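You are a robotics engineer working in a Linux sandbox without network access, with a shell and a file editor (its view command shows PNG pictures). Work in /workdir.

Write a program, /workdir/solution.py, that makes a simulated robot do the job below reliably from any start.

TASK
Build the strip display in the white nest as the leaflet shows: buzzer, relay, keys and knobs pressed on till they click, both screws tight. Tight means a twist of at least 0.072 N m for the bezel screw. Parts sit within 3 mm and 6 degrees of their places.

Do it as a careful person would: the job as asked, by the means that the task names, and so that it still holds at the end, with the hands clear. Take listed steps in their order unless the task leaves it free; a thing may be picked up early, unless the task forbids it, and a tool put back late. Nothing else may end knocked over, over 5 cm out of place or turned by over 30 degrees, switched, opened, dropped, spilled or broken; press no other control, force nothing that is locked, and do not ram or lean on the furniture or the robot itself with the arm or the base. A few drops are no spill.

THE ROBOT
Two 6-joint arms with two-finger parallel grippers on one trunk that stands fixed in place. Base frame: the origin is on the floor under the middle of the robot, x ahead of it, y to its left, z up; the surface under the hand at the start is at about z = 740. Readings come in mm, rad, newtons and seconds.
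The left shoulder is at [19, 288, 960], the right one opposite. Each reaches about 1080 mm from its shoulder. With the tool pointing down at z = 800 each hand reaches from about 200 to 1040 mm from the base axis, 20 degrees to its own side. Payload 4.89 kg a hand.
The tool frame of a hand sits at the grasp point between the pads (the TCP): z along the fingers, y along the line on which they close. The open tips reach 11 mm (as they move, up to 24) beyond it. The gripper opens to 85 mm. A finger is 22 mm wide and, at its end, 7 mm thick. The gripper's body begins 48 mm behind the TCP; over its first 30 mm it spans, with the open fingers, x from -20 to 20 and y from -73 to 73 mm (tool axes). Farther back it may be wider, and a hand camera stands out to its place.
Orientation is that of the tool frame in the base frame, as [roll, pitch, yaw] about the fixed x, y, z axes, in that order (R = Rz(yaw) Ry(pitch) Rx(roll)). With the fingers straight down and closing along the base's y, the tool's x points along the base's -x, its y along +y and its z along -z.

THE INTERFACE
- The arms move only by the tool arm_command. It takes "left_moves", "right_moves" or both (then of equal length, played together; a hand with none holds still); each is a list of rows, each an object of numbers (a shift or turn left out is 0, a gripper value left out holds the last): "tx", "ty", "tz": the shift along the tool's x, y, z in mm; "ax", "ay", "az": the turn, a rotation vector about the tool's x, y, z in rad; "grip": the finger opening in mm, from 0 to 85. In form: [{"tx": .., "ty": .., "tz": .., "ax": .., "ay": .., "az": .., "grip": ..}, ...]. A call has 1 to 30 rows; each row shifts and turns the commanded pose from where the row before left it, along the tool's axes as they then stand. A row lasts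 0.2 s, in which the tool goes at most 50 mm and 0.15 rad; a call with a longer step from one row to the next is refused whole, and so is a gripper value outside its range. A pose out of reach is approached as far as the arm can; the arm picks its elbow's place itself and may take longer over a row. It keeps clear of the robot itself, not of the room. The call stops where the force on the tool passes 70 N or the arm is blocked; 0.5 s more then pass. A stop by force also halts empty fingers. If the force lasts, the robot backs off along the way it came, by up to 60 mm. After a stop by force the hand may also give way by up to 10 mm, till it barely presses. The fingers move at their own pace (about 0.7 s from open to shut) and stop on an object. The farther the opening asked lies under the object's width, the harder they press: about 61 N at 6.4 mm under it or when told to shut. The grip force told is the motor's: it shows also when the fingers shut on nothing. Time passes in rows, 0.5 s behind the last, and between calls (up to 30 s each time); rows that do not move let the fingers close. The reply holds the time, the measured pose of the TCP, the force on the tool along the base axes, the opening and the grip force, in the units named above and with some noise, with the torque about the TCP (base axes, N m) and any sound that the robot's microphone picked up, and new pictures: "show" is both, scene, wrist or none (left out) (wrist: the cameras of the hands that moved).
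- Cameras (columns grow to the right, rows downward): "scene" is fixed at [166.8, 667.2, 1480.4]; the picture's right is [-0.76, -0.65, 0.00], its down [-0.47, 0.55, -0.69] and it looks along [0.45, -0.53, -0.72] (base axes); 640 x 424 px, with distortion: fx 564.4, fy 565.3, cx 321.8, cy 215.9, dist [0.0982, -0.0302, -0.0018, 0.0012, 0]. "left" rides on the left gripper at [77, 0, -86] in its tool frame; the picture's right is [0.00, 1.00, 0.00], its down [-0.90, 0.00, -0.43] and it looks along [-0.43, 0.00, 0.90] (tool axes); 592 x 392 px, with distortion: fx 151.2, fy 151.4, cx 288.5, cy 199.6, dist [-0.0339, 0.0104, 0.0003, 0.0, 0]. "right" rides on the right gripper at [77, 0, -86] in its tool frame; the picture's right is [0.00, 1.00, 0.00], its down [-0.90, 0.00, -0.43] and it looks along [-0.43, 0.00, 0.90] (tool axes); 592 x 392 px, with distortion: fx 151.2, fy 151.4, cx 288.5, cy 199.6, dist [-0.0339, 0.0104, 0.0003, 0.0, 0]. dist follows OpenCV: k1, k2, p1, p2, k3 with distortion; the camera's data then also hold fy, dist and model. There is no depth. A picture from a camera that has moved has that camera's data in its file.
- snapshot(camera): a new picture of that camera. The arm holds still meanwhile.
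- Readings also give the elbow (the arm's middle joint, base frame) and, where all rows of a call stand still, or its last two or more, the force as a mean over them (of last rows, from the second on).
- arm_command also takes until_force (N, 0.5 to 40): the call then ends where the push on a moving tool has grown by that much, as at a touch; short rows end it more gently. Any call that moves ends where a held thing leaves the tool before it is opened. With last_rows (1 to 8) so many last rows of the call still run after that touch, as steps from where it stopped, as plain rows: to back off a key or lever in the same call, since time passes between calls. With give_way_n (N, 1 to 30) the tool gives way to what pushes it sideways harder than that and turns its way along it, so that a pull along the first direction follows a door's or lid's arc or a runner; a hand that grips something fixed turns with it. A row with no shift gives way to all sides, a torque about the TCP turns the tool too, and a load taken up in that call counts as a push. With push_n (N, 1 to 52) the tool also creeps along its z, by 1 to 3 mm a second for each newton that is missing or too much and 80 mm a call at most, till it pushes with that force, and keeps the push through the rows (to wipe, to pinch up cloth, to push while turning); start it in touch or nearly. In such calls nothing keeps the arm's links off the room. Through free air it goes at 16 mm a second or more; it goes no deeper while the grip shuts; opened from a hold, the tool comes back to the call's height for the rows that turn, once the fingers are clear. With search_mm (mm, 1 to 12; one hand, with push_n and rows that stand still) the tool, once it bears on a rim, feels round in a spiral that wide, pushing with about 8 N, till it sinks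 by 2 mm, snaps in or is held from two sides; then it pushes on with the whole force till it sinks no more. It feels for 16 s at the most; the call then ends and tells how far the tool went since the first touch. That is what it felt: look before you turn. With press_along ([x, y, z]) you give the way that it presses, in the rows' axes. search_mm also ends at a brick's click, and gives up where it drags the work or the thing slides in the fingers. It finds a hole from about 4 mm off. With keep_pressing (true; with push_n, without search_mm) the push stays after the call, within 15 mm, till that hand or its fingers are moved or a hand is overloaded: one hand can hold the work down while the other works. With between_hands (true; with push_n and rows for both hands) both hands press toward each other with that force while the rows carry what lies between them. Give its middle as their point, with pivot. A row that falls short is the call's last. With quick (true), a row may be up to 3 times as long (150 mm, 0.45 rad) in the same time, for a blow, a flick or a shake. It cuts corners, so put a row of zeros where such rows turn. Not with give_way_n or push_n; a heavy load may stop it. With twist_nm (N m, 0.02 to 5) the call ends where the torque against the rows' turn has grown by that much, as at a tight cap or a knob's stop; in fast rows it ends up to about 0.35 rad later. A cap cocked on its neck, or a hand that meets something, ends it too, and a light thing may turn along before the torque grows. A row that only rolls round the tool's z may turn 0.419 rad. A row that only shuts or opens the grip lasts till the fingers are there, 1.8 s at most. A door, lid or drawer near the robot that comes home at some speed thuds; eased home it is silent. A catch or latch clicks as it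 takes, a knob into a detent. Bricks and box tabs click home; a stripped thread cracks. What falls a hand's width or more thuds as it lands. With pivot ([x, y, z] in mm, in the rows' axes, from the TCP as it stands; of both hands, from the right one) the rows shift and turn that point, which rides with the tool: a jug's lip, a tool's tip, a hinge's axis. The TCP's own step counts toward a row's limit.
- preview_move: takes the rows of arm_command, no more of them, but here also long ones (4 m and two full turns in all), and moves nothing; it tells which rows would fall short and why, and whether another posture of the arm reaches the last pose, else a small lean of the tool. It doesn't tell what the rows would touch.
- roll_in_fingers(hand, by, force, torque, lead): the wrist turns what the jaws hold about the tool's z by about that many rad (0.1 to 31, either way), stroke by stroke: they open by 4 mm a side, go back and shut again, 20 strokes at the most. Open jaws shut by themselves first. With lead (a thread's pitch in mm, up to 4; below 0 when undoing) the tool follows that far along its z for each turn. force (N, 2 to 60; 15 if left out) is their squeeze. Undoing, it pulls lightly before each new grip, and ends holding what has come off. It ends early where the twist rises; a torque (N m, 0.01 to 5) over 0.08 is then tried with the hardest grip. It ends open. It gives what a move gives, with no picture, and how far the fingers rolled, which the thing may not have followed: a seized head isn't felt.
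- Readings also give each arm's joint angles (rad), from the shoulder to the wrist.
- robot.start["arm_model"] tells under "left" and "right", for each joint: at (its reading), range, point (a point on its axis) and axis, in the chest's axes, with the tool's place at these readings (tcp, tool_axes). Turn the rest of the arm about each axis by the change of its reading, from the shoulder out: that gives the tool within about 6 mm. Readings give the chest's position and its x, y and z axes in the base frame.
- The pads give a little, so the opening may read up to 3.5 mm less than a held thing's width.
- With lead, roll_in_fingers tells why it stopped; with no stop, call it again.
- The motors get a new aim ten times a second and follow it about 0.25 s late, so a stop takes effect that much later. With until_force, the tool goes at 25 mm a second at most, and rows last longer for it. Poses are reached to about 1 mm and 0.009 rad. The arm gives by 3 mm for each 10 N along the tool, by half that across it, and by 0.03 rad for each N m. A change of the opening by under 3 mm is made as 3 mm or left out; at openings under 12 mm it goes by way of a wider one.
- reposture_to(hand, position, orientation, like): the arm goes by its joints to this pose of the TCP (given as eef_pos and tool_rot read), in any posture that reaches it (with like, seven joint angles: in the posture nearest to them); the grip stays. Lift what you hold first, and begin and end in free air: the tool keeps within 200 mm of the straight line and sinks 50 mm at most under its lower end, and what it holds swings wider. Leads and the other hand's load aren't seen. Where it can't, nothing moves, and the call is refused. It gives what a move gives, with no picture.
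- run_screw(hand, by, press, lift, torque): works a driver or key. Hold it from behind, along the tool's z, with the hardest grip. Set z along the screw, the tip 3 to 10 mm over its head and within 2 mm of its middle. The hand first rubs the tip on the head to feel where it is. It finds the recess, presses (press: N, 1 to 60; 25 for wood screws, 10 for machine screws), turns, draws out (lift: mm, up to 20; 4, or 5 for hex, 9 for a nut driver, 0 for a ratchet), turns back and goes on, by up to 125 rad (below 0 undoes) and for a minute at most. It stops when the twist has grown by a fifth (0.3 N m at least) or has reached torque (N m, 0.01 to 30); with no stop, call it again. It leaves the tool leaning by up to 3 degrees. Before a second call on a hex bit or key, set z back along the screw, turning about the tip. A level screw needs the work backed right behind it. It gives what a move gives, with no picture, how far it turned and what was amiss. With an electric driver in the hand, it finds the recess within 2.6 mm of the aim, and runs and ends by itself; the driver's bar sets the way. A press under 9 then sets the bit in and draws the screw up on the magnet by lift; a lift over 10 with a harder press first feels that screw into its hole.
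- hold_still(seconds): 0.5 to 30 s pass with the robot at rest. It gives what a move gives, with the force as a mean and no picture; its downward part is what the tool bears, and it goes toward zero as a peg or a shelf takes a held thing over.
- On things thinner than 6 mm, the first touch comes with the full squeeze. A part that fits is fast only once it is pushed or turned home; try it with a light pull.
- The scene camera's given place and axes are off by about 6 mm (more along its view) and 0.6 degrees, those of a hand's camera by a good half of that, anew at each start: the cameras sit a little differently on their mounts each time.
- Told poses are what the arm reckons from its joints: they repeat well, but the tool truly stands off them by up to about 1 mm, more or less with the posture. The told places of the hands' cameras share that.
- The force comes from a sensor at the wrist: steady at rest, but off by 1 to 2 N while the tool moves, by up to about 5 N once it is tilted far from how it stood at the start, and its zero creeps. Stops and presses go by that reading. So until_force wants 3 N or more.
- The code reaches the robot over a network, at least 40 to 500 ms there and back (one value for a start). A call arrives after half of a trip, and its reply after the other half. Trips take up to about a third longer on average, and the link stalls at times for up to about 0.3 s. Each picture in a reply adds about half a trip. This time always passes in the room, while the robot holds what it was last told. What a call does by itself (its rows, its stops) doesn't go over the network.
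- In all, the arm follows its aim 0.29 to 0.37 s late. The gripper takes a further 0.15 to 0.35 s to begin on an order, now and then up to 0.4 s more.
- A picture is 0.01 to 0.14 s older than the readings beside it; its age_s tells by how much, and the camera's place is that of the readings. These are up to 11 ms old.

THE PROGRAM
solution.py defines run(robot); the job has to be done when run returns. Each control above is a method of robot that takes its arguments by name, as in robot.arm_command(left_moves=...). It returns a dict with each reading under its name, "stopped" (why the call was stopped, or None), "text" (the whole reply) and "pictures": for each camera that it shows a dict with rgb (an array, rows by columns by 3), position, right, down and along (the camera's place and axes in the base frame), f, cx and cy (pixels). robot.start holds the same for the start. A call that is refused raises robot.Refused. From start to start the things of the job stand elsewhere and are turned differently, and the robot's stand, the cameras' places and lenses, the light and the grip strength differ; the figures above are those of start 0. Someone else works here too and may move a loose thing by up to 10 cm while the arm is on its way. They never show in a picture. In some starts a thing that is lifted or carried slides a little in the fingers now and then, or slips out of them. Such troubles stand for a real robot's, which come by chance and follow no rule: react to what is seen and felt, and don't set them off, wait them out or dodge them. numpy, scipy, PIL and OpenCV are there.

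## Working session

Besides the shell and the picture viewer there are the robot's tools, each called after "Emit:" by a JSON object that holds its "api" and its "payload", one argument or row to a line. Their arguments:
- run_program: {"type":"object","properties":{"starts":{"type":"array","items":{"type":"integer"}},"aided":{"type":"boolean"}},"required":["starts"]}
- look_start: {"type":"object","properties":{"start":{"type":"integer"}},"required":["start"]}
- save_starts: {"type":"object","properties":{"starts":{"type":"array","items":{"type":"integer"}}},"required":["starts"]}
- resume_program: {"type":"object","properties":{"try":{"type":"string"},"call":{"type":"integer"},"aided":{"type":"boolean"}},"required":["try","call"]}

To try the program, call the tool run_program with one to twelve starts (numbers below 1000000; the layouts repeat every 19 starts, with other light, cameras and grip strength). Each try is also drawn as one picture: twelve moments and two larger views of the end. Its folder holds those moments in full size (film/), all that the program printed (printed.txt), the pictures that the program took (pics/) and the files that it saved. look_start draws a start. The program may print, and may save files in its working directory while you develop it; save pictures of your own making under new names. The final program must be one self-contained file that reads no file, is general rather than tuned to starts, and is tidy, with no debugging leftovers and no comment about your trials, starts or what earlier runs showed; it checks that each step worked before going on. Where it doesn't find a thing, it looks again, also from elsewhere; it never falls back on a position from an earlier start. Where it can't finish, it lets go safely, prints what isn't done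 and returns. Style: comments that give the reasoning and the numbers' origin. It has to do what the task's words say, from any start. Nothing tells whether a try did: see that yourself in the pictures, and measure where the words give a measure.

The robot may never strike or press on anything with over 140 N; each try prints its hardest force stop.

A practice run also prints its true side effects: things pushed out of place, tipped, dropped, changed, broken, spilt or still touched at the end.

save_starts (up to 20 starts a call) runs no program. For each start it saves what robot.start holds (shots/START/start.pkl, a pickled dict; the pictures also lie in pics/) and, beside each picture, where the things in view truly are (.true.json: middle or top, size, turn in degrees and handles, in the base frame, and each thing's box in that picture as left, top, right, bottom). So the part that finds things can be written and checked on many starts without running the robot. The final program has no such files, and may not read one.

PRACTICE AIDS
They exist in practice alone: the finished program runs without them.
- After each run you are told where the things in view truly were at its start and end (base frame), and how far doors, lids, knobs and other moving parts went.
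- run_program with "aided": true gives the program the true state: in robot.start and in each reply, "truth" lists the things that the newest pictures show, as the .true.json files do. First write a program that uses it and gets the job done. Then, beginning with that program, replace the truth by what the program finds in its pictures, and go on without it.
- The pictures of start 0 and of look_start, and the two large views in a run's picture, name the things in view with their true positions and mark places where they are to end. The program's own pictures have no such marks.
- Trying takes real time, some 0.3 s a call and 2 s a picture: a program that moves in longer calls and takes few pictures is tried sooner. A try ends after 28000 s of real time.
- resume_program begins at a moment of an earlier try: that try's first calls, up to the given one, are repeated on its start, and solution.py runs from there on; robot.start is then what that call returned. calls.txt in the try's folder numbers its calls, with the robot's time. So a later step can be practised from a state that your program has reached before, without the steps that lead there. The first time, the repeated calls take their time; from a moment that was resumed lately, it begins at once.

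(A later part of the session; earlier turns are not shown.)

```bash
cd /workdir; wc -l dev/s*.py; cat dev/s3_find.py
```

```text
   102 dev/s0_head.py
   341 dev/s1_vision.py
   202 dev/s2_parts.py
   319 dev/s3_find.py
   182 dev/s4_arm.py
   148 dev/s5_room.py
   454 dev/s6_hands.py
   441 dev/s7_job.py
  2189 total
# ----------------------------------------------------------------------------------------------
# Finding things in pictures
# ----------------------------------------------------------------------------------------------

# The large things, in the order in which they are sought: the height, length and width of the face that
# shows from above, and its tint (the screen's glass mirrors the lamps, so it has none).
LARGE = {
    "nest": (12, 299, 95, WHITE), "block": (70, 190, 70, None), "leaflet": (0, 30, 418, WHITE),
    "bezel": (25, 248, 58, BLACK), "board": (2, 208, 43, GREEN), "housing": (10, 242, 50, GREY),
    "holder": (13, 90, 40, WHITE), "screen": (8, 114, 43, None),
}

# Coloured spots that tell one end of a thing from the other.
MARKS = {
    "nest": [((-128.5, 0, 12), ORANGE)], "housing": [((-127.5, 0, 8), ORANGE)],
    "board": [((50, 12, 5), RED), ((50, -12, 5), BLUE)],
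    "block": [((-DRIVER_X, 0, z), RED) for z in (125, 170, 220)] + [((DRIVER_X, 0, z), YELLOW) for z in (125, 180)],
}


def bareness(tint):
    """1 on the bare table, also in a shadow, and 0 on anything else."""
    return np.exp(-(size(tint[..., 1:]) / 0.14) ** 2 - (np.minimum(tint[..., 0] + 0.3, 0) / 0.3) ** 2)


def likeness(tint, colour):
    return np.exp(-size((tint - colour) / (0.45, 0.25, 0.2)) ** 2)


def shows_colour(tint, colour):
    """1 where the tint has that strong hue, however light or dark; 0 on grey and on other hues."""
    hue, wanted = (tint - GREY)[..., 1:], unit(np.subtract(colour, GREY)[1:])
    return np.clip(hue @ wanted / 0.35 - 0.2, 0, 1) * np.clip((unit(hue) @ wanted - 0.85) / 0.1, 0, 1) * (bareness(tint) < 0.3)


def find_table(views):
    """The table's outline, as half planes (nx, ny, d): nx x + ny y < d on the table."""
    points = grid((620, 0), (450, 700), 3, TABLE)
    tint, seen = plan_view(views, points)
    labels, count = ndimage.label(ndimage.binary_opening(seen & (bareness(tint) > 0.45), iterations=4))
    if not count:
        raise Trouble("the table isn't seen")
    bare = points[labels == np.bincount(labels[labels > 0]).argmax()][:, :2]
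    corners = cv2.approxPolyDP(cv2.convexHull(bare.astype(np.float32)), 5, True)[:, 0]
    normals = unit(np.roll(corners, -1, 0) - corners) @ np.array([[0, -1], [1, 0]])
    return np.c_[normals, (normals * corners).sum(1)]


def inward(outline, points):
    """How far inside the table's outline these points lie."""
    return (outline[:, 2] - np.asarray(points)[..., :2] @ outline[:, :2].T).min(-1)


def best_places(layers, cells, period):
    """The best few (score, row, column, yaw) for a pattern. layers: maps that are to be high, each with the
    function that says where, given points in the pattern's axes. cells: the maps' grid round the origin."""
    best, best_yaw = np.zeros(layers[0][0].shape, np.float32), np.zeros(layers[0][0].shape)
    for yaw in np.arange(0, period, 0.07):
        score, turned = 1, apply(at(yaw=-yaw), cells)[..., :2]
        for values, where in layers:
            mask = where(turned).astype(np.float32)
            score = score * cv2.filter2D(values.astype(np.float32), -1, mask / mask.sum(), borderType=cv2.BORDER_CONSTANT)
        best_yaw[score > best] = yaw
        best = np.maximum(best, score)
    peaks = np.argwhere((best == ndimage.maximum_filter(best, 15)) & (best > max(0.06, 0.6 * best.max())))
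    return sorted(((best[i, j], i, j, best_yaw[i, j]) for i, j in peaks), reverse=True)[:3]


def marks_match(thing, views):
    """How well the thing's coloured spots show where they should, from 0 to 1."""
    spots = [(apply(thing.pose, [point]), colour) for point, colour in MARKS.get(thing.kind, ())]
    found = [shows_colour(view.tint_at(p)[0], colour) for view in views for p, colour in spots if view.shows(p)[0]]
    return np.mean(found) if found else 0.0


def find_large(kind, views, known, outline, middle=(620, 0), half=(420, 680)):
    """The large thing of that kind, standing on the table in that area; None if it isn't there."""
    height, length, width, colour = LARGE[kind]
    points = grid(middle, half, 4, TABLE + height)
    tint, seen = plan_view(views, points, known)
    bare, depth = bareness(tint), inward(outline, points)
    filled = (1 - bare) * (1 if colour is None else 0.3 + 0.7 * likeness(tint, colour))

    def outside(p):     # of the leaflet, only the foot of the face counts
        return (np.abs(p - (length / 2 if kind == "leaflet" else 0, 0)) - (length / 2, width / 2)).max(-1)

    def ring(p):
        return (np.abs(outside(p) - 9) < 5) & (p[..., 0] < (length if kind == "leaflet" else np.inf))

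    layers = [(np.where(depth < -10, 0, np.where(seen, filled, 0.2)), lambda p: outside(p) < -1),
              (np.where(seen & (depth > 0), bare, 0.7), ring)]
    if kind == "block":
        # Only where a driver stands does its colour show at every height.
        levels = [plan_view(views, grid(middle, half, 4, TABLE + z))[0] for z in (125, 155, 185)]
        red, yellow = (np.mean([shows_colour(level, c) for level in levels], 0) for c in (RED, YELLOW))
        layers[1:] = [(red, lambda p: size(p + (DRIVER_X, 0)) < 20), (yellow, lambda p: size(p - (DRIVER_X, 0)) < 15)]
    cells = grid((0, 0), 4 * (math.hypot(length, width) // 8 + 6), 4, 0)
    best, best_score = None, 0.9
    for match, i, j, yaw in best_places(layers, cells, 2 * PI if kind in ("leaflet", "block") else PI):
        near = sorted(views, key=lambda view: size(view.eye[:2] - points[i, j, :2]))[:3]
        for turn in (0, PI) if kind in ("nest", "bezel", "board", "housing") else (0,):
            thing = Thing(kind, at(*points[i, j, :2], TABLE, yaw + turn))
            motion, found = align([thing], near, known, on_plane(6, 0.06), (5, 3, 2, 1.5))
            thing.pose = motion @ thing.pose
            thing.pose[2, 3] = TABLE
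            score = match + found.share + 0.5 * marks_match(thing, near)
            if score > best_score and found.count > 30:
                best, best_score = thing, score
    return best


def find_fallen(kind, views, known, middle):
    """A large part near that place, also where it rests askew on other things; None if it isn't there."""
    height, length, width, colour = (8, 92, 38, GLASS) if kind == "screen" else LARGE[kind]
    tall = [thing for thing in known if thing.kind in ("block", "driver", "leaflet")]
    cells = grid((0, 0), 4 * (math.hypot(length, width) // 8 + 6), 4, 0)

    def outside(p):
        return (np.abs(p) - (length / 2, width / 2)).max(-1)

    best, best_score = None, 0.0
    for lift in (5, 20, 35):
        points = grid(middle, 280, 4, TABLE + height + lift)
        tint, seen = plan_view(views, points, tall)
        like = np.where(seen, likeness(tint, colour) * (1 - bareness(tint)), 0.2)
        layers = [(like, lambda p: outside(p) < -1), (1 - like, lambda p: np.abs(outside(p) - 9) < 5)]
        for _, i, j, yaw in best_places(layers, cells, PI):
            for turn in (0,) if kind == "screen" else (0, PI):
                thing = Thing(kind, at(*points[i, j, :2], TABLE + lift, yaw + turn))
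                for reaches in ((8, 6, 4, 3), (4, 2.5, 1.5, 1.5)):
                    motion, found = align([thing], views, tall, (6, 6, 8, 0.15, 0.08, 0.06), reaches, thing.pose)
                    thing.pose = motion @ thing.pose
                score = found.share + 0.3 * marks_match(thing, views)
                log("   fallen", lift, thing.middle, thing.pose[2, :2], round(found.share, 2), round(score, 2), found.count) if found.share > 0.6 else 0
                if score > best_score and found.share > 0.7 and found.count > 150:
                    best, best_score = thing, score
    if best and best.corners[:, 2].max() < TABLE + best.shape.bounds[1][2] + 3.5:
        best.pose = at(*best.pose[:2, 3], TABLE, heading(best.pose[:3, 0]))       # it lies flat on the table
    return best


def find_stray(kind, pairs, nest):
    """A small part that has fallen on the nest or the work, or None. pairs: two pairs of pictures, each from one
    place, from before and after the fall. What has changed in both is the part's outline from two sides."""
    def changed(pair, points):
        before, after = pair
        return size((after.tint_at(points) - before.tint_at(points)) * (1, 1.5, 1.5))

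    # Thin lines are left out: they show where the work has shifted a little.
    points = np.array([apply(nest.pose, grid((0, 0), (160, 56), 1, z)) for z in range(15, 60, 3)])
    both = ndimage.grey_opening(np.min([changed(pair, points) for pair in pairs], 0), (1, 3, 3))
    both = ndimage.gaussian_filter(np.minimum(both, 0.5), (1, 3, 3))
    seed = points[np.unravel_index(both.argmax(), both.shape)]
    log("   stray", seed, both.max())
    if both.max() < 0.1:
        return None
    around, shape = grid(seed, 24, 1, seed[2]).reshape(-1, 3), SHAPES[kind]
    outlines = [(after.on_level(around, TABLE), after.eye, np.clip(changed((before, after), around) / 0.15 - 1, 0, 1))
                for before, after in pairs]

    def misfit(pose):
        back = inv(pose)
        return sum(((shape.hides(apply(back, ends), apply(back, eye), 0.4) - mask) ** 2).sum() for ends, eye, mask in outlines)

    def refined(pose):
        pose = shifted(pose, seed - Thing(kind, pose).middle)
        shift = optimize.minimize(lambda shift: misfit(shifted(pose, shift)), np.zeros(3), method="Nelder-Mead", options={
            "initial_simplex": np.vstack([np.zeros(3), 3 * np.eye(3)]), "xatol": 0.3, "fatol": 2}).x
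        return shifted(pose, shift)

    yaws = np.arange(0, 2 * PI if kind == "screw" else PI, PI / 12)
    poses = [at(yaw=yaw) for yaw in (yaws if kind == "relay" else [0])] + [at(yaw=yaw) @ LYING[kind] for yaw in yaws]
    return Thing(kind, min(map(refined, poses), key=misfit))


@dataclass
class Spot:
    """A patch on the table that isn't the table's colour."""
    place: np.ndarray
    yaw: float
    length: float
    width: float
    tint: np.ndarray
    cut: float          # the share of its rim that borders on something hidden

    @property
    def kind(self):
        """What small part it looks like, if any. The limits lie half way between the parts' tints and sizes."""
        light, warm, green = self.tint
        if self.length > 38 or (green > 0.15 and warm < 0.55):
            return None
        if warm < -0.25:
            return "blue key"
        if green < -0.18 and warm > 0.3:
            return "red key"
        if warm > 0.42 - 0.3 * min(light, 0):
            return "relay" if green > 0.12 * warm else "spacer"
        if self.width > max(16.5, 0.82 * self.length):
            return "knob"
        if light < -0.55 and self.width > max(6, 0.45 * self.length):
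            return "buzzer"
        if light > -0.2 and warm > 0.19 and self.width > 9.5:
            return "white key"
        return "screw" if warm > 0.05 and self.length < 28 else None

    @property
    def strange(self):
        """Too large for a small part, and no shadow."""
        return self.length > 38 and self.width > 14 and size(self.tint[1:]) > 0.15


def hull_of(bare):
    """The table is convex, so the hull of its bare part leaves out the floor beyond its edge."""
    corners = cv2.convexHull(np.argwhere(bare)[:, ::-1].astype(np.int32))
    return cv2.fillConvexPoly(np.zeros(bare.shape, np.uint8), corners, 1) > 0


def find_spots(view, known, outline):
    """The patches that a picture shows beside the known things, strongest colour first."""
    height = view.eye[2] - TABLE
    step = height / 170                                     # about a pixel
    points = grid(view.eye, 1.2 * height, step, TABLE + 5)  # half way up a small part
    tint, seen = plan_view([view], points)
    seen[seen] = view.shows(view.on_level(points[seen], TABLE), known, 1 + 1.5 * step)
    smooth = cv2.GaussianBlur(tint, (0, 0), 0.8)
    # A thing differs from the table in hue (1 for a grey one), or is darker than any shadow.
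    strength = np.maximum(size(smooth[..., 1:]) / GREY[1], -2 * smooth[..., 0] - 0.9)
    bare = ndimage.binary_opening(seen & (strength < 0.3) & (inward(outline, points) > -10), iterations=2)
    if bare.sum() < 100:
        return []
    free = seen & ndimage.binary_erosion(hull_of(bare))
    border = ~ndimage.binary_erosion(seen)
    peaks = free & (strength == ndimage.maximum_filter(np.where(free, strength, 0), 5)) & (strength > 0.22)
    hue, spots = unit(smooth[..., 1:]), []

    def spread_from(seed, where):
        labels, _ = ndimage.label(free & where)
        return ndimage.binary_fill_holes(labels == labels[seed])

    for seed in sorted(map(tuple, np.argwhere(peaks)), key=lambda seed: -strength[seed]):
        if not free[seed]:
            continue
        patch = spread_from(seed, strength > 0.5 * min(strength[seed], 0.9))
        if size(smooth[seed][1:]) > 0.45:
            # A coloured thing ends where its own hue does. A mere dot of colour is the black buzzer's brass.
            coloured = spread_from(seed, (hue @ hue[seed] > 0.85) & (strength > 0.5 * strength[seed]))
            if coloured.sum() * step ** 2 > 60 or np.median(smooth[patch, 0]) > -0.6:
                patch = coloured
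        area, inner = patch.sum() * step ** 2, ndimage.distance_transform_edt(patch)
        free &= ~ndimage.binary_dilation(patch, iterations=4)       # colours bleed by a few pixels
        if area > 20 and inner.max() > 1.2:
            xy = points[patch][:, :2]
            spread, axes = np.linalg.eigh(np.cov(xy.T))
            spots.append(Spot(xy.mean(0), heading(axes[:, 1]), math.sqrt(12 * spread[1]), (2 * inner.max() - 1) * step,
                              np.median(tint[inner > 0.3 * inner.max()], 0), border[inner == 1].mean()))
    return spots


def place_screw(view, spot, covers):
    """A lying screw's pose near that spot, and how well it fits (0 to 1).

    Its bright steel has no steady edges, so its outline is laid on how much of the table's blue is covered."""
    square = grid(spot, 25, 0.5, TABLE + 3.8)
    tint = view.tint_at(square)
    blue = np.exp(tint[..., 0]) * (1 - tint[..., 1] / GREY[1])
    covered = np.clip((0.65 - blue) / 0.4, 0, 1)        # a shadow takes a third of the blue at most
    seen = view.shows(view.on_level(square.reshape(-1, 3), TABLE), covers, 1.5).reshape(blue.shape)
    bare = ndimage.binary_opening((covered < 0.2) & (bareness(tint) > 0.4) | ~seen, iterations=3)
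    table = hull_of(bare) if bare.any() else bare
    beyond = 0.5 * ndimage.distance_transform_edt(~table)
    points, covered = square[seen & table], covered[seen & table]
    xy = points[:, :2]
    near = covered * (size(xy - spot[:2]) < 14)
    if near.sum() < 20:
        return at(*spot[:2], TABLE) @ LYING["screw"], 0.0

    def outline_of(values):
        """The lens blurs the head's corners off: it shows as an oval of 7 x 8.4 mm."""
        along, across = apply(inv(at(*values[:2], 0, values[2])), points)[:, :2].T
        head = 3.8 * (np.hypot((along + 0.8) / 3.5, across / 4.2) - 1)
        return np.clip(0.5 - np.minimum(head, np.maximum(abs(along + 9) - 9, abs(across) - 2)) / 1.2, 0, 1)

    def misfit(values):
        """The shank may overhang the table's edge, but not the heavy head."""
        overhang = ndimage.map_coordinates(beyond, (values[:2, None] - square[0, 0, :2, None]) / 0.5, order=1, mode="nearest")
        return ((outline_of(values) - covered) ** 2).sum() + 100 * overhang[0]

    def refined(yaw):
        first = np.r_[middle + 6 * np.array([math.cos(yaw), math.sin(yaw)]), yaw]
        return optimize.minimize(misfit, first, method="Nelder-Mead", options={
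            "initial_simplex": first + np.vstack([np.zeros(3), np.diag([1.5, 1.5, 0.15])]), "xatol": 0.01, "fatol": 0.1})

    middle = near @ xy / near.sum()
    longest = heading(np.linalg.eigh(np.cov(xy.T, aweights=near))[1][:, 1])
    best = min(refined(longest), refined(longest + PI), key=lambda result: result.fun).x
    model, close = outline_of(best), size(xy - best[:2] + 7 * np.array([math.cos(best[2]), math.sin(best[2])])) < 15
    overlap = np.minimum(model, covered)[close].sum() / (np.maximum(model, covered)[close].sum() + 1)
    return at(*best[:2], TABLE, best[2]) @ LYING["screw"], overlap


def place_again(thing, view, covers):
    """Lays a thing that rests on the table on a new picture. Gives its pose and how well it fits (0 to 1)."""
    covers = [cover for cover in covers if cover is not thing]
    if thing.kind == "screw":
        return place_screw(view, thing.middle, covers)
    motion, found = align([thing], [view], covers, on_plane(2, 0.1 if thing.radius < 20 else 0.03))
    pose = motion @ thing.pose
    pose[2, 3] = thing.pose[2, 3]
    return pose, found.share * min(1, found.count / 20)


def postures(kind, place, yaw):
    """The ways in which a small part may rest with its middle there, the likelier ones first."""
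    yaws = yaw + np.arange(0, PI, PI / 6)
    upright = [at(*place[:2], TABLE, a) for a in (yaws if kind == "relay" else [0])]
    lying = [at(*place[:2], TABLE, a) @ LYING[kind] for a in ([yaw] if kind in (*SWITCHES, "screw") else yaws)]
    return lying if kind == "screw" else lying + upright if kind in SWITCHES else upright + lying
```

```bash
cd /workdir; cat dev/s6_hands.py
```

```text
# ----------------------------------------------------------------------------------------------
# Grips
# ----------------------------------------------------------------------------------------------

# A part that stands on its foot: its width between the pads, how high the finger tips stay above its foot, and
# where along its x it may be gripped. The board is gripped by its metal can.
STANDING = {
    "housing": (50.5, 5, (0, -30, 30)), "board": (16.2, 3.5, (2.9,)), "screen": (43, 2, (0, -25, 25)),
    "bezel": (58, 10, (0, -50, 50)), "driver": (42, 173, (0,)), "buzzer": (14, 2, (0, -5, 5)),
    "relay": (13, 2, (0, -4, 4)), "spacer": (12, 4, (0, -5, 5, -7, 7)), "knob": (22.6, 3, (0, -5, 5)),
    **{key: (11, 13, (0, -4, 4)) for key in SWITCHES},
}

# A lying part is set upright by a quarter turn of the hand, from this lean one way to the rest of it the other
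# way, where the camera still clears the table.
TILT = math.radians(55)
LEANS = (-0.35, 0.35, -0.55, 0.55, 0.8)     # close to its shoulder, an arm reaches the table only with a leaning hand


@dataclass
class Grip:
    hold: np.ndarray        # the tool's pose in the part's axes
    width: float
    gap: float              # the opening before and after
    cost: float = 0.0


def pinch(width, low, lean=0.0, shift=0.0):
    """The tool's pose over a spot, closing along y and leaning toward x, with the middle of its tips shifted along
    x and their lowest corner that high. The pads are 21.4 mm wide."""
    return at(shift, 0, low + 10.7 * abs(math.sin(lean))) @ pitched(lean) @ DOWN @ at(z=-tip_length(width) - 0.2)


def turns_of(kind):
    """The turns about its z that leave a standing part the same."""
    steps = {"housing": 1, "board": 1, "bezel": 1, "screen": 2, "relay": 2, "driver": 2}.get(kind, 24)
    return [at(yaw=2 * PI * k / steps) for k in range(steps)]


def footprint(kind, rest):
    """The lowest and the highest corner of the box round a part in that pose."""
    corners = apply(rest, box_points(*SHAPES[kind].bounds, 1000))
    return corners.min(0), corners.max(0)


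def plain_grips(thing, awkward=False):
    """Grips from above on a thing as it rests, the better ones first.

    The awkward ones lean, or take a small part endwise or askew; they serve only to move it to a better place."""
    rest = np.eye(4) if thing.upright else LYING[thing.kind]
    start, end = footprint(thing.kind, rest)
    length, width, _ = end - start
    width, low, shifts = STANDING[thing.kind] if thing.upright else (width, 1.2, (0, -6, 6))
    ways = [(at(shift), 0, width, 0, 0.7 * (shift != shifts[0])) for shift in shifts]
    if awkward:
        ways += [(at(shifts[0]), lean, width, 0, 4 * abs(lean)) for lean in LEANS]
    if awkward and thing.radius > 20:
        ways += [(at(share * length), 0, end[1] - start[1], 0, 2) for share in (-0.3, -0.2, 0.2, 0.3)]
    if awkward and thing.radius < 20 and length != width:
        endwise = at((start + end)[0] / 2, yaw=PI / 2)
        ways += [(endwise, lean, length, 0, 2 + 4 * abs(lean)) for lean in (0, *LEANS)]
        ways += [(endwise @ at(shift), 0, length, 0, 2.5) for shift in (-7, 7)]
        # The pads' edges take its last 7 mm, and turn it straight. A screw's shank is only 4 mm thick, and a pad
        # may ride up on it: that is the last resort.
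        for x, side in ((start[0], -1), (end[0], 1)):
            span, cost = (4, 14) if (thing.kind, side) == ("screw", -1) else (width, 4)
            ways += [(at(x - 3.5 * side, yaw=skew) @ at(7.2 * side), 0, span, 8 * abs(skew), cost + 4 * abs(skew))
                     for skew in (0, -0.25, 0.25, -0.5, 0.5)]
    if thing.on_work:       # higher tips keep off what is round it
        ways += [(raised(place, 2.5), *rest_of_way, cost + 0.5) for place, *rest_of_way, cost in ways]
    yaws = (0,) if thing.upright and len(turns_of(thing.kind)) > 1 else (0, PI)
    # Leaning tips reach deepest at one corner, so that corner is brought to 3 mm from the part's middle.
    grips = [Grip(inv(rest) @ place @ at(yaw=yaw) @ pinch(span, low, lean, np.sign(lean) * (3 - 10.7 * math.cos(lean))),
                  span, span + more + spare, cost + 2 * (spare < 10))
             for place, lean, span, more, cost in ways for yaw in yaws for spare in (10, 5)]
    return sorted(grips, key=lambda grip: grip.cost)


def tilted_grip(kind, standing=False):
    """The grip that turns a lying part upright, or a standing one onto its side. A screw is held by its head.

    On a short part the pads' corners stand out, so that it drops the last 2 or 3 mm."""
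    start, end = footprint(kind, LYING[kind])
    width = (end - start)[1]
    hold = inv(LYING[kind]) @ pinch(width, 1, TILT, -7.1 if kind == "screw" else -1.1)
    if standing:
        corner = apply(hold, (10.7, 0, tip_length(width)))[2]
        hold = hold @ at(max(0, 1 - corner) / hold[2, 0])
    return Grip(hold, width, width + 11)


@dataclass
class Plan:
    arm: Arm
    grip: Grip
    start: np.ndarray       # the part's pose, turned so that the grip applies
    goal: np.ndarray
    cost: float


# ----------------------------------------------------------------------------------------------
# Looking, picking up and setting down
# ----------------------------------------------------------------------------------------------

class Hands:
    """The two arms at work in the room. One works at a time, while the other waits at its home."""

    def __init__(self, robot):
        self.robot = robot
        self.arms = [Arm(robot, "left"), Arm(robot, "right")]
        self.room = Room(self.arms)
        self.troubles, self.chance = 0, np.random.default_rng(0)

    def jitter(self, shape=()):
        """Added to costs: the more troubles a step has had, the more it is tried in other ways."""
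        return self.troubles * self.chance.random(shape)

    def by_preference(self):
        return sorted(self.arms, key=lambda arm: (arm.mishaps, arm is not self.arm))

    def go(self, arm, goal, gap=None, look=False, skip=()):
        """Takes the tool to the goal by a clear way, and the fingers to that opening on the way."""
        legs = self.room.route(arm, goal, arm.gap if gap is None else gap, skip)
        if legs is None:
            arm.mishaps += 1
            raise NoWay("no clear way is found")
        if arm is not self.arm:
            self.go(self.arm, self.arm.home)
            self.arm = arm
        up, across, down = legs
        if gap is None or abs(gap - arm.gap) < 2:
            gap = None
        else:
            across += across[-1:] * (6 - len(across))       # the fingers take up to 1.4 s
        return arm.follow(up + across + down, gap, len(up), look)

    def viewpoints(self, arm, point, height, yaws, back, leans):
        """Clear tool poses from which the camera sees a point, the lower and the nearer ones first."""
        gap, now = arm.gap if arm.load else 85, arm.posture(arm.aim[None])[2]
        turns = heading(-arm.aim[:3, 0]) + np.arange(0, 2 * PI, PI / 6) if yaws is None else yaws
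        covers = [thing for thing in self.room.large if thing.distance(point[None])[0] > 0]
        for lift, lean, far in product((0, 25, 55, 100, 160, 230), leans, back):
            eyes = [at(*point[:2], TABLE + height + lift, yaw) @ at(-far * (1 + lift / height)) for yaw in turns]
            tools = np.array([eye @ pitched(lean) @ DOWN @ at(*-arm.mount[:3, 3]) for eye in eyes])
            room = self.room.clearance(arm, tools, gap, travel=True)
            for k in np.argsort(abs(arm.posture(tools)[2] - now) + self.jitter(len(tools))):
                if room[k] > 10 and in_sight(point[None], eyes[k][:3, 3], covers)[0]:
                    yield tools[k], gap

    def look_at(self, point, height=140.0, arms=None, yaws=None, back=(17, 70), leans=(0, -0.45)):
        """A picture of a point, from a camera that stands at least that high over the table, and so far back."""
        for arm in arms or self.by_preference():
            for tool, gap in islice(self.viewpoints(arm, point, height, yaws, back, leans), 3):
                with suppress(NoWay):
                    self.go(arm, tool, gap, look=True)
                    return arm.view
        raise NoWay("a place can't be looked at")

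    def notice(self, view):
        """Takes in what a picture shows. A large patch that nothing explains means that a large thing has moved."""
        places = self.room.see(view)
        for thing in [thing for thing in self.room.large if thing.kind in LARGE]:
            if any(thing.distance(np.r_[place, TABLE][None])[0] < 110 for place in places):
                if place_again(thing, view, self.room.things)[1] < 0.45:
                    self.search(thing.kind, thing.middle)

    def search(self, kind, last):
        """Looks over the table, from where a thing of that kind was last outward, until one shows."""
        places = grid((560, 0), (200, 460), 200, TABLE).reshape(-1, 3) + (0, 60, 0)
        places = [np.r_[last[:2], TABLE]] + sorted((place for place in places if inward(self.room.outline, place) > -20),
                                                   key=lambda place: size(place - last))
        for height in (380,) if kind in LARGE else (240, 180):
            views = []
            for place in places:
                try:
                    views.append(self.look_at(place, height, back=(50, 120)))
                except NoWay:
                    continue
                if kind in LARGE:
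                    thing = self.room.find_large(kind, views, middle=place, half=240)
                else:
                    self.notice(views[-1])
                    thing = self.room.nearest(kind, last)
                if thing:
                    return thing
        return None

    def find_again(self, kind, last):
        """Looks for a large thing that isn't where it was: from three sides round that place, then all over."""
        if kind in STANDING:
            views = []
            for shift in ((50, 0, 0), (-50, 70, 0), (-50, -70, 0)):
                with suppress(NoWay):
                    views.append(self.look_at(np.r_[last[:2], TABLE + 20] + shift, 250))
            self.room.large = [thing for thing in self.room.large if thing.kind != kind]
            thing = find_fallen(kind, views, self.room.things, last)
            if thing:
                return self.room.add(thing)
        self.search(kind, last)

    def find(self, kind, near, arms=None):
        """A thing of that kind on the table, placed by a picture from close above it."""
        for _ in range(10):
            thing = self.room.nearest(kind, near) or self.search(kind, near)
            if thing is None and self.room.doubts:
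                self.room.doubts = []       # there is no other, so the doubted ones get a new chance
                continue
            if thing is None:
                break
            near = thing.middle
            view = self.look_at(near, max(140, 2 * (near[2] - TABLE) + 125), arms)
            if kind in LARGE:
                pose, quality = place_again(thing, view, self.room.things)
                log("  find", kind, (pose - thing.pose)[:2, 3], round(quality, 2))
                if quality < (0.8 if thing.pose[2, 3] == TABLE else 0.6):
                    self.find_again(kind, near)
                    continue
                thing.pose = pose
                self.notice(view)
                return thing
            self.notice(view)
            thing = min((thing for thing in self.room.small if thing.kind == kind and size(thing.middle - near) < 45),
                        key=lambda thing: (thing.hemmed, size(thing.middle - near)), default=None)
            quality = self.place_small(thing, view) if thing else 0
            if quality > 0.6 or (quality and self.room.doubt(thing)):
                return thing
            if quality:
                self.room.doubts.append((kind, thing.middle))
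        raise Trouble(f"no {kind} is found on the table")

    def place_small(self, thing, view):
        """Finds how a small part rests, and gives how well that fits. What fits in no way is noted as a mere lump."""
        best, best_quality = None, 0.0
        covers = [other for other in self.room.things if other is not thing]
        poses = postures(thing.kind, thing.middle, heading(thing.pose[:3, 0 if thing.upright else 2]))
        # From afar, a part is a few pixels wide and any posture fits: then the likeliest one counts.
        enough = 0.8 if size(thing.middle - view.eye) < 220 else 0.55
        # A patch that was partly hidden is off by some mm.
        for pose in (shifted(pose, (x, y, 0)) for pose in poses for x, y in ((0, 0), (4, 0), (-4, 0), (0, 4), (0, -4))):
            pose, quality = place_again(Thing(thing.kind, pose), view, covers)
            if quality > best_quality + 0.05:
                best, best_quality = pose, quality
            if best_quality > enough:
                break
        log("  find", thing.kind, None if best is None else (best[:3, 3], best[:3, 2]), round(best_quality, 2))
        if best_quality > 0.4:
            thing.pose = best
            return best_quality
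        self.room.forget(thing)
        self.room.add(Thing("lump", at(*thing.middle[:2], TABLE), 2 * thing.seen_from))
        return 0

    def costs(self, arm, grip, poses, thing):
        """What speaks against that grip on a part at each of these poses: the less room, the more."""
        tools = np.array(poses) @ grip.hold
        above = np.array([raised(tool, 45) for tool in tools])
        room = np.min([self.room.clearance(arm, tool, gap, [thing])
                       for tool, gap in ((tools, grip.gap), (tools, grip.width), (above, grip.gap))], 0)
        return np.where(room > 0.8, 10 / np.clip(room, 0.8, 10), np.inf), arm.posture(tools)[2]

    def choose(self, thing, grips, goals, then=None, arms=None):
        """The best way to take a thing to one of the goals, where the grip `then` has to suit it too. Or None."""
        starts = [thing.pose @ turn for turn in (turns_of(thing.kind) if thing.upright else [np.eye(4)])]
        best = None
        for arm in arms or self.by_preference():
            now = arm.posture(arm.aim[None])[2]
            later = self.costs(arm, then, goals, thing)[0] - 1 if then else np.zeros(len(goals))
            for grip in grips:
                fixed = grip.cost + 1.5 * (arm is not self.arm) + 3 * arm.mishaps + self.jitter()
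                if best and fixed + 2 >= best.cost - 0.5:
                    continue
                first, first_roll = self.costs(arm, grip, starts, thing)
                if np.isinf(first).all():
                    continue
                last, last_roll = self.costs(arm, grip, goals, thing)
                # Earlier goals are liked a little better, and so are short turns of the wrist.
                cost = (fixed + (first + 0.12 * abs(first_roll - now))[:, None] + last + later
                        + np.linspace(0, 0.2, len(goals)) + 0.12 * abs(first_roll[:, None] - last_roll))
                cost += self.jitter(cost.shape) / 2
                i, j = np.unravel_index(cost.argmin(), cost.shape)
                if cost[i, j] < (best.cost if best else np.inf):
                    best = Plan(arm, grip, starts[i], goals[j], cost[i, j])
        log("  plan", thing.kind, best and (best.arm.side, round(best.grip.cost, 1), round(best.cost, 1)))
        return best

    def take(self, thing, plan):
        """Picks a thing up as planned, after a second look from just above it: it may have been moved."""
        arm, grip = plan.arm, plan.grip
        thing.pose = plan.start
        for _ in range(3):
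            tool = thing.pose @ grip.hold
            self.go(arm, raised(tool, 60 if thing.kind == "driver" else 20), grip.gap, look=True, skip=[thing])
            pose, quality = place_again(thing, arm.view, self.room.things)
            if thing.on_work:
                pose, quality = thing.pose, 1       # on the work, its edges are lost among the others
            if thing.kind == "screw" and size((pose - thing.pose)[:3, 3]) < 5:
                pose = thing.pose                   # the view from above is the truer
            if thing.upright and len(turns_of(thing.kind)) > 4:
                pose[:3, :3] = thing.pose[:3, :3]   # a round part tells no turn
            moved = size((pose @ grip.hold - tool)[:3, 3] if thing.radius > 20 else (pose - thing.pose)[:3, 3])
            log("  take", thing.kind, (pose - thing.pose)[:2, 3], round(quality, 2))
            if moved > 8 or quality < 0.3:
                raise Trouble(f"the {thing.kind} isn't where it was")
            thing.pose, tool = pose, pose @ grip.hold
            if moved < 3:
                break
        else:
            raise Trouble(f"the {thing.kind} doesn't lie still")
        arm.move(raised(tool, 18), 8)
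        tilted = tool[2, 2] > -0.7
        touched = arm.move(raised(tool, 3 * tilted), 2.5, until_force=6)
        if tilted and not touched:
            # A leaning hand's height is known to a millimetre only, and that would become the part's error
            # sideways: the table itself is the measure.
            touched = arm.feel_down(6.5, 5)
            log("  table", arm.pose[2, 3] - tool[2, 3] + 1, touched, arm.force)
            if abs(arm.pose[2, 3] - tool[2, 3] + 1) < 2:
                thing.pose, touched = raised(thing.pose, arm.pose[2, 3] - tool[2, 3] + 1), False
                arm.move(thing.pose @ grip.hold)
        if touched and arm.pose[2, 3] > tool[2, 3] + 1.5:
            raise Trouble(f"the fingers met something beside the {thing.kind}")
        # 6.4 mm under the width gives the full grip; the housing's thin walls get two thirds of it.
        arm.rest(grip=grip.width - (5.5 if thing.kind == "housing" else 7))
        log("  gap", arm.gap, grip.width, arm.force)
        if not -3.5 < arm.gap - grip.width < 2.5:
            arm.rest(grip=grip.gap)
            raise Trouble(f"the fingers didn't shut on the {thing.kind}")
        hold = inv(arm.pose) @ thing.pose
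        hold[1, 3] -= apply(hold, grip.hold[:3, 3])[1]      # the pads draw the part to their middle
        self.room.forget(thing)
        arm.load, arm.hold, thing.pose = thing, hold, arm.pose @ hold
        arm.rise(80 if thing.kind == "driver" else 16, 8)

    def release(self, arm, gap):
        """Opens the fingers. Gives what they held."""
        thing, arm.load = arm.load, None
        arm.rest(grip=gap)
        return thing

    def set_down(self, arm, goal, gap):
        """Sets the load down on the table at that pose."""
        self.go(arm, raised(goal @ inv(arm.hold), 14))
        arm.feel_down(18)
        log("  down", arm.load.kind, arm.load.pose[:3, 3] - goal[:3, 3], arm.force)
        if arm.load.pose[2, 3] > goal[2, 3] + 8:        # up to that, the load has merely slid down in the fingers
            self.room.add(Thing("lump", at(*goal[:2, 3], TABLE), np.inf))
            raise Trouble("something lies in the way")
        thing = self.release(arm, gap)
        thing.pose, thing.seen_from = goal, np.inf
        self.room.add(thing)
        return thing

    def table_goals(self, thing, upright):
        """Poses at free places on the table for a thing, standing or lying."""
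        near = (thing.middle + self.room.get("nest").middle) / 2
        spots = self.room.free_spots(near, 25 + 0.3 * thing.radius)
        spots = np.vstack([spots[:4], spots[4:100:12]])
        goals = [at(*spot, TABLE, yaw) @ (np.eye(4) if upright else LYING[thing.kind])
                 for spot in spots for yaw in np.arange(0, 2 * PI, PI / 4)]
        foot = box_points(*thing.shape.bounds, 12)
        others = [other for other in self.room.things if other is not thing]
        return [goal for goal in goals if thing.radius < 20 or (
            inward(self.room.outline, apply(goal, foot)).min() > 5
            and all(other.distance(apply(goal, foot)).min() > 10 for other in others))]

    def move_aside(self, thing):
        """Takes a thing that can't be gripped as it should to a place where it can."""
        goals = self.table_goals(thing, thing.upright)
        then = plain_grips(thing)[0] if thing.upright else tilted_grip(thing.kind)
        plan = self.choose(thing, plain_grips(thing, True), goals, then) if goals else None
        if plan is None:
            raise Trouble(f"the {thing.kind} can't be gripped where it is")
        self.take(thing, plan)
        return self.set_down(plan.arm, plan.goal, plan.grip.gap)

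    def foot_dimple(self, thing):
        """How plainly a bore shows in a lying part's foot. None where that can't be looked at."""
        try:
            view = self.look_at(apply(thing.pose, (0, 0, -3)), 72, yaws=[heading(thing.pose[:3, 2])], back=(58,), leans=(-0.5, 0))
        except NoWay:
            return None
        thing.pose = place_again(thing, view, self.room.things)[0]
        covers = [other for other in self.room.things if other is not thing]
        plain = view.shows(apply(thing.pose, grid((0, 0), 3, 6, 0).reshape(-1, 3)), covers, 0).all()
        log("  bore", round(dimple(view, thing.pose, BORED[thing.kind]), 2), view.eye[2] - TABLE, plain)
        return dimple(view, thing.pose, BORED[thing.kind]) if plain and size(thing.middle - view.eye) < 190 else None

    def stand_up(self, thing):
        """Sets a lying part on its foot, or first moves it to where that can be done. Gives the part."""
        if thing.kind in BORED:
            flip = inv(LYING[thing.kind]) @ at(yaw=PI) @ LYING[thing.kind]
            dimples = []
            for _ in range(2):
                thing.pose = thing.pose @ flip
                dimples.append(self.foot_dimple(thing))
                if (dimples[-1] or 0) > 0.3:        # closed ends stay under half of that
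                    break
            else:
                other, this = (0.15 if found is None else found for found in dimples)
                if None in dimples and abs(other - this) < 0.1:
                    return self.move_aside(thing)
                if other > this:
                    thing.pose = thing.pose @ flip
        plan = self.choose(thing, [tilted_grip(thing.kind)], self.table_goals(thing, True))
        if plan is None or inward(self.room.outline, thing.middle) < 20:
            return self.move_aside(thing)
        self.take(thing, plan)
        return self.set_down(plan.arm, plan.goal, plan.grip.gap)

    def upside_down(self, thing):
        """Whether the last picture shows a bore in a standing part's top."""
        if thing.kind not in BORED:
            return False
        found = dimple(self.arm.view, thing.pose @ at(z=thing.shape.bounds[1][2]), BORED[thing.kind])
        log("  top", thing.kind, round(found, 2))
        return found > 0.25

    def lay_down(self, thing):
        """Lays a standing part on its side. Gives the part."""
        plan = self.choose(thing, [tilted_grip(thing.kind, True)], self.table_goals(thing, False))
        if plan is None:
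            return self.move_aside(thing)
        self.take(thing, plan)
        return self.set_down(plan.arm, plan.goal, plan.grip.gap)

    def fetch(self, kind, goals):
        """Picks up a part of that kind so that it can go to one of the goals. Gives the plan."""
        near, arms = goals[0][:3, 3], None
        for _ in range(10):
            thing = self.find(kind, near, arms)
            failed_here = self.troubles and self.room.doubt(thing) and thing.radius < 20
            self.room.doubts.append((kind, thing.middle))       # this stays if a trouble comes between
            arms = None
            if failed_here:
                thing = self.move_aside(thing)
            elif not thing.upright and kind != "screw":
                thing = self.stand_up(thing)
            elif self.upside_down(thing):
                thing = self.lay_down(thing)
            else:
                plan = self.choose(thing, plain_grips(thing) if thing.upright else [tilted_grip(kind)], goals)
                if plan is None or (kind == "screw" and inward(self.room.outline, thing.middle) < 20):
                    thing = self.move_aside(thing)
                elif plan.arm is not self.arm:
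                    arms = [plan.arm, self.arm]       # each arm places a thing best by its own camera
                else:
                    self.take(thing, plan)
                    self.room.doubts.pop()
                    return plan
            self.room.doubts.pop()
            near = thing.middle
        raise Trouble(f"the {kind} didn't come to lie as it should")
```

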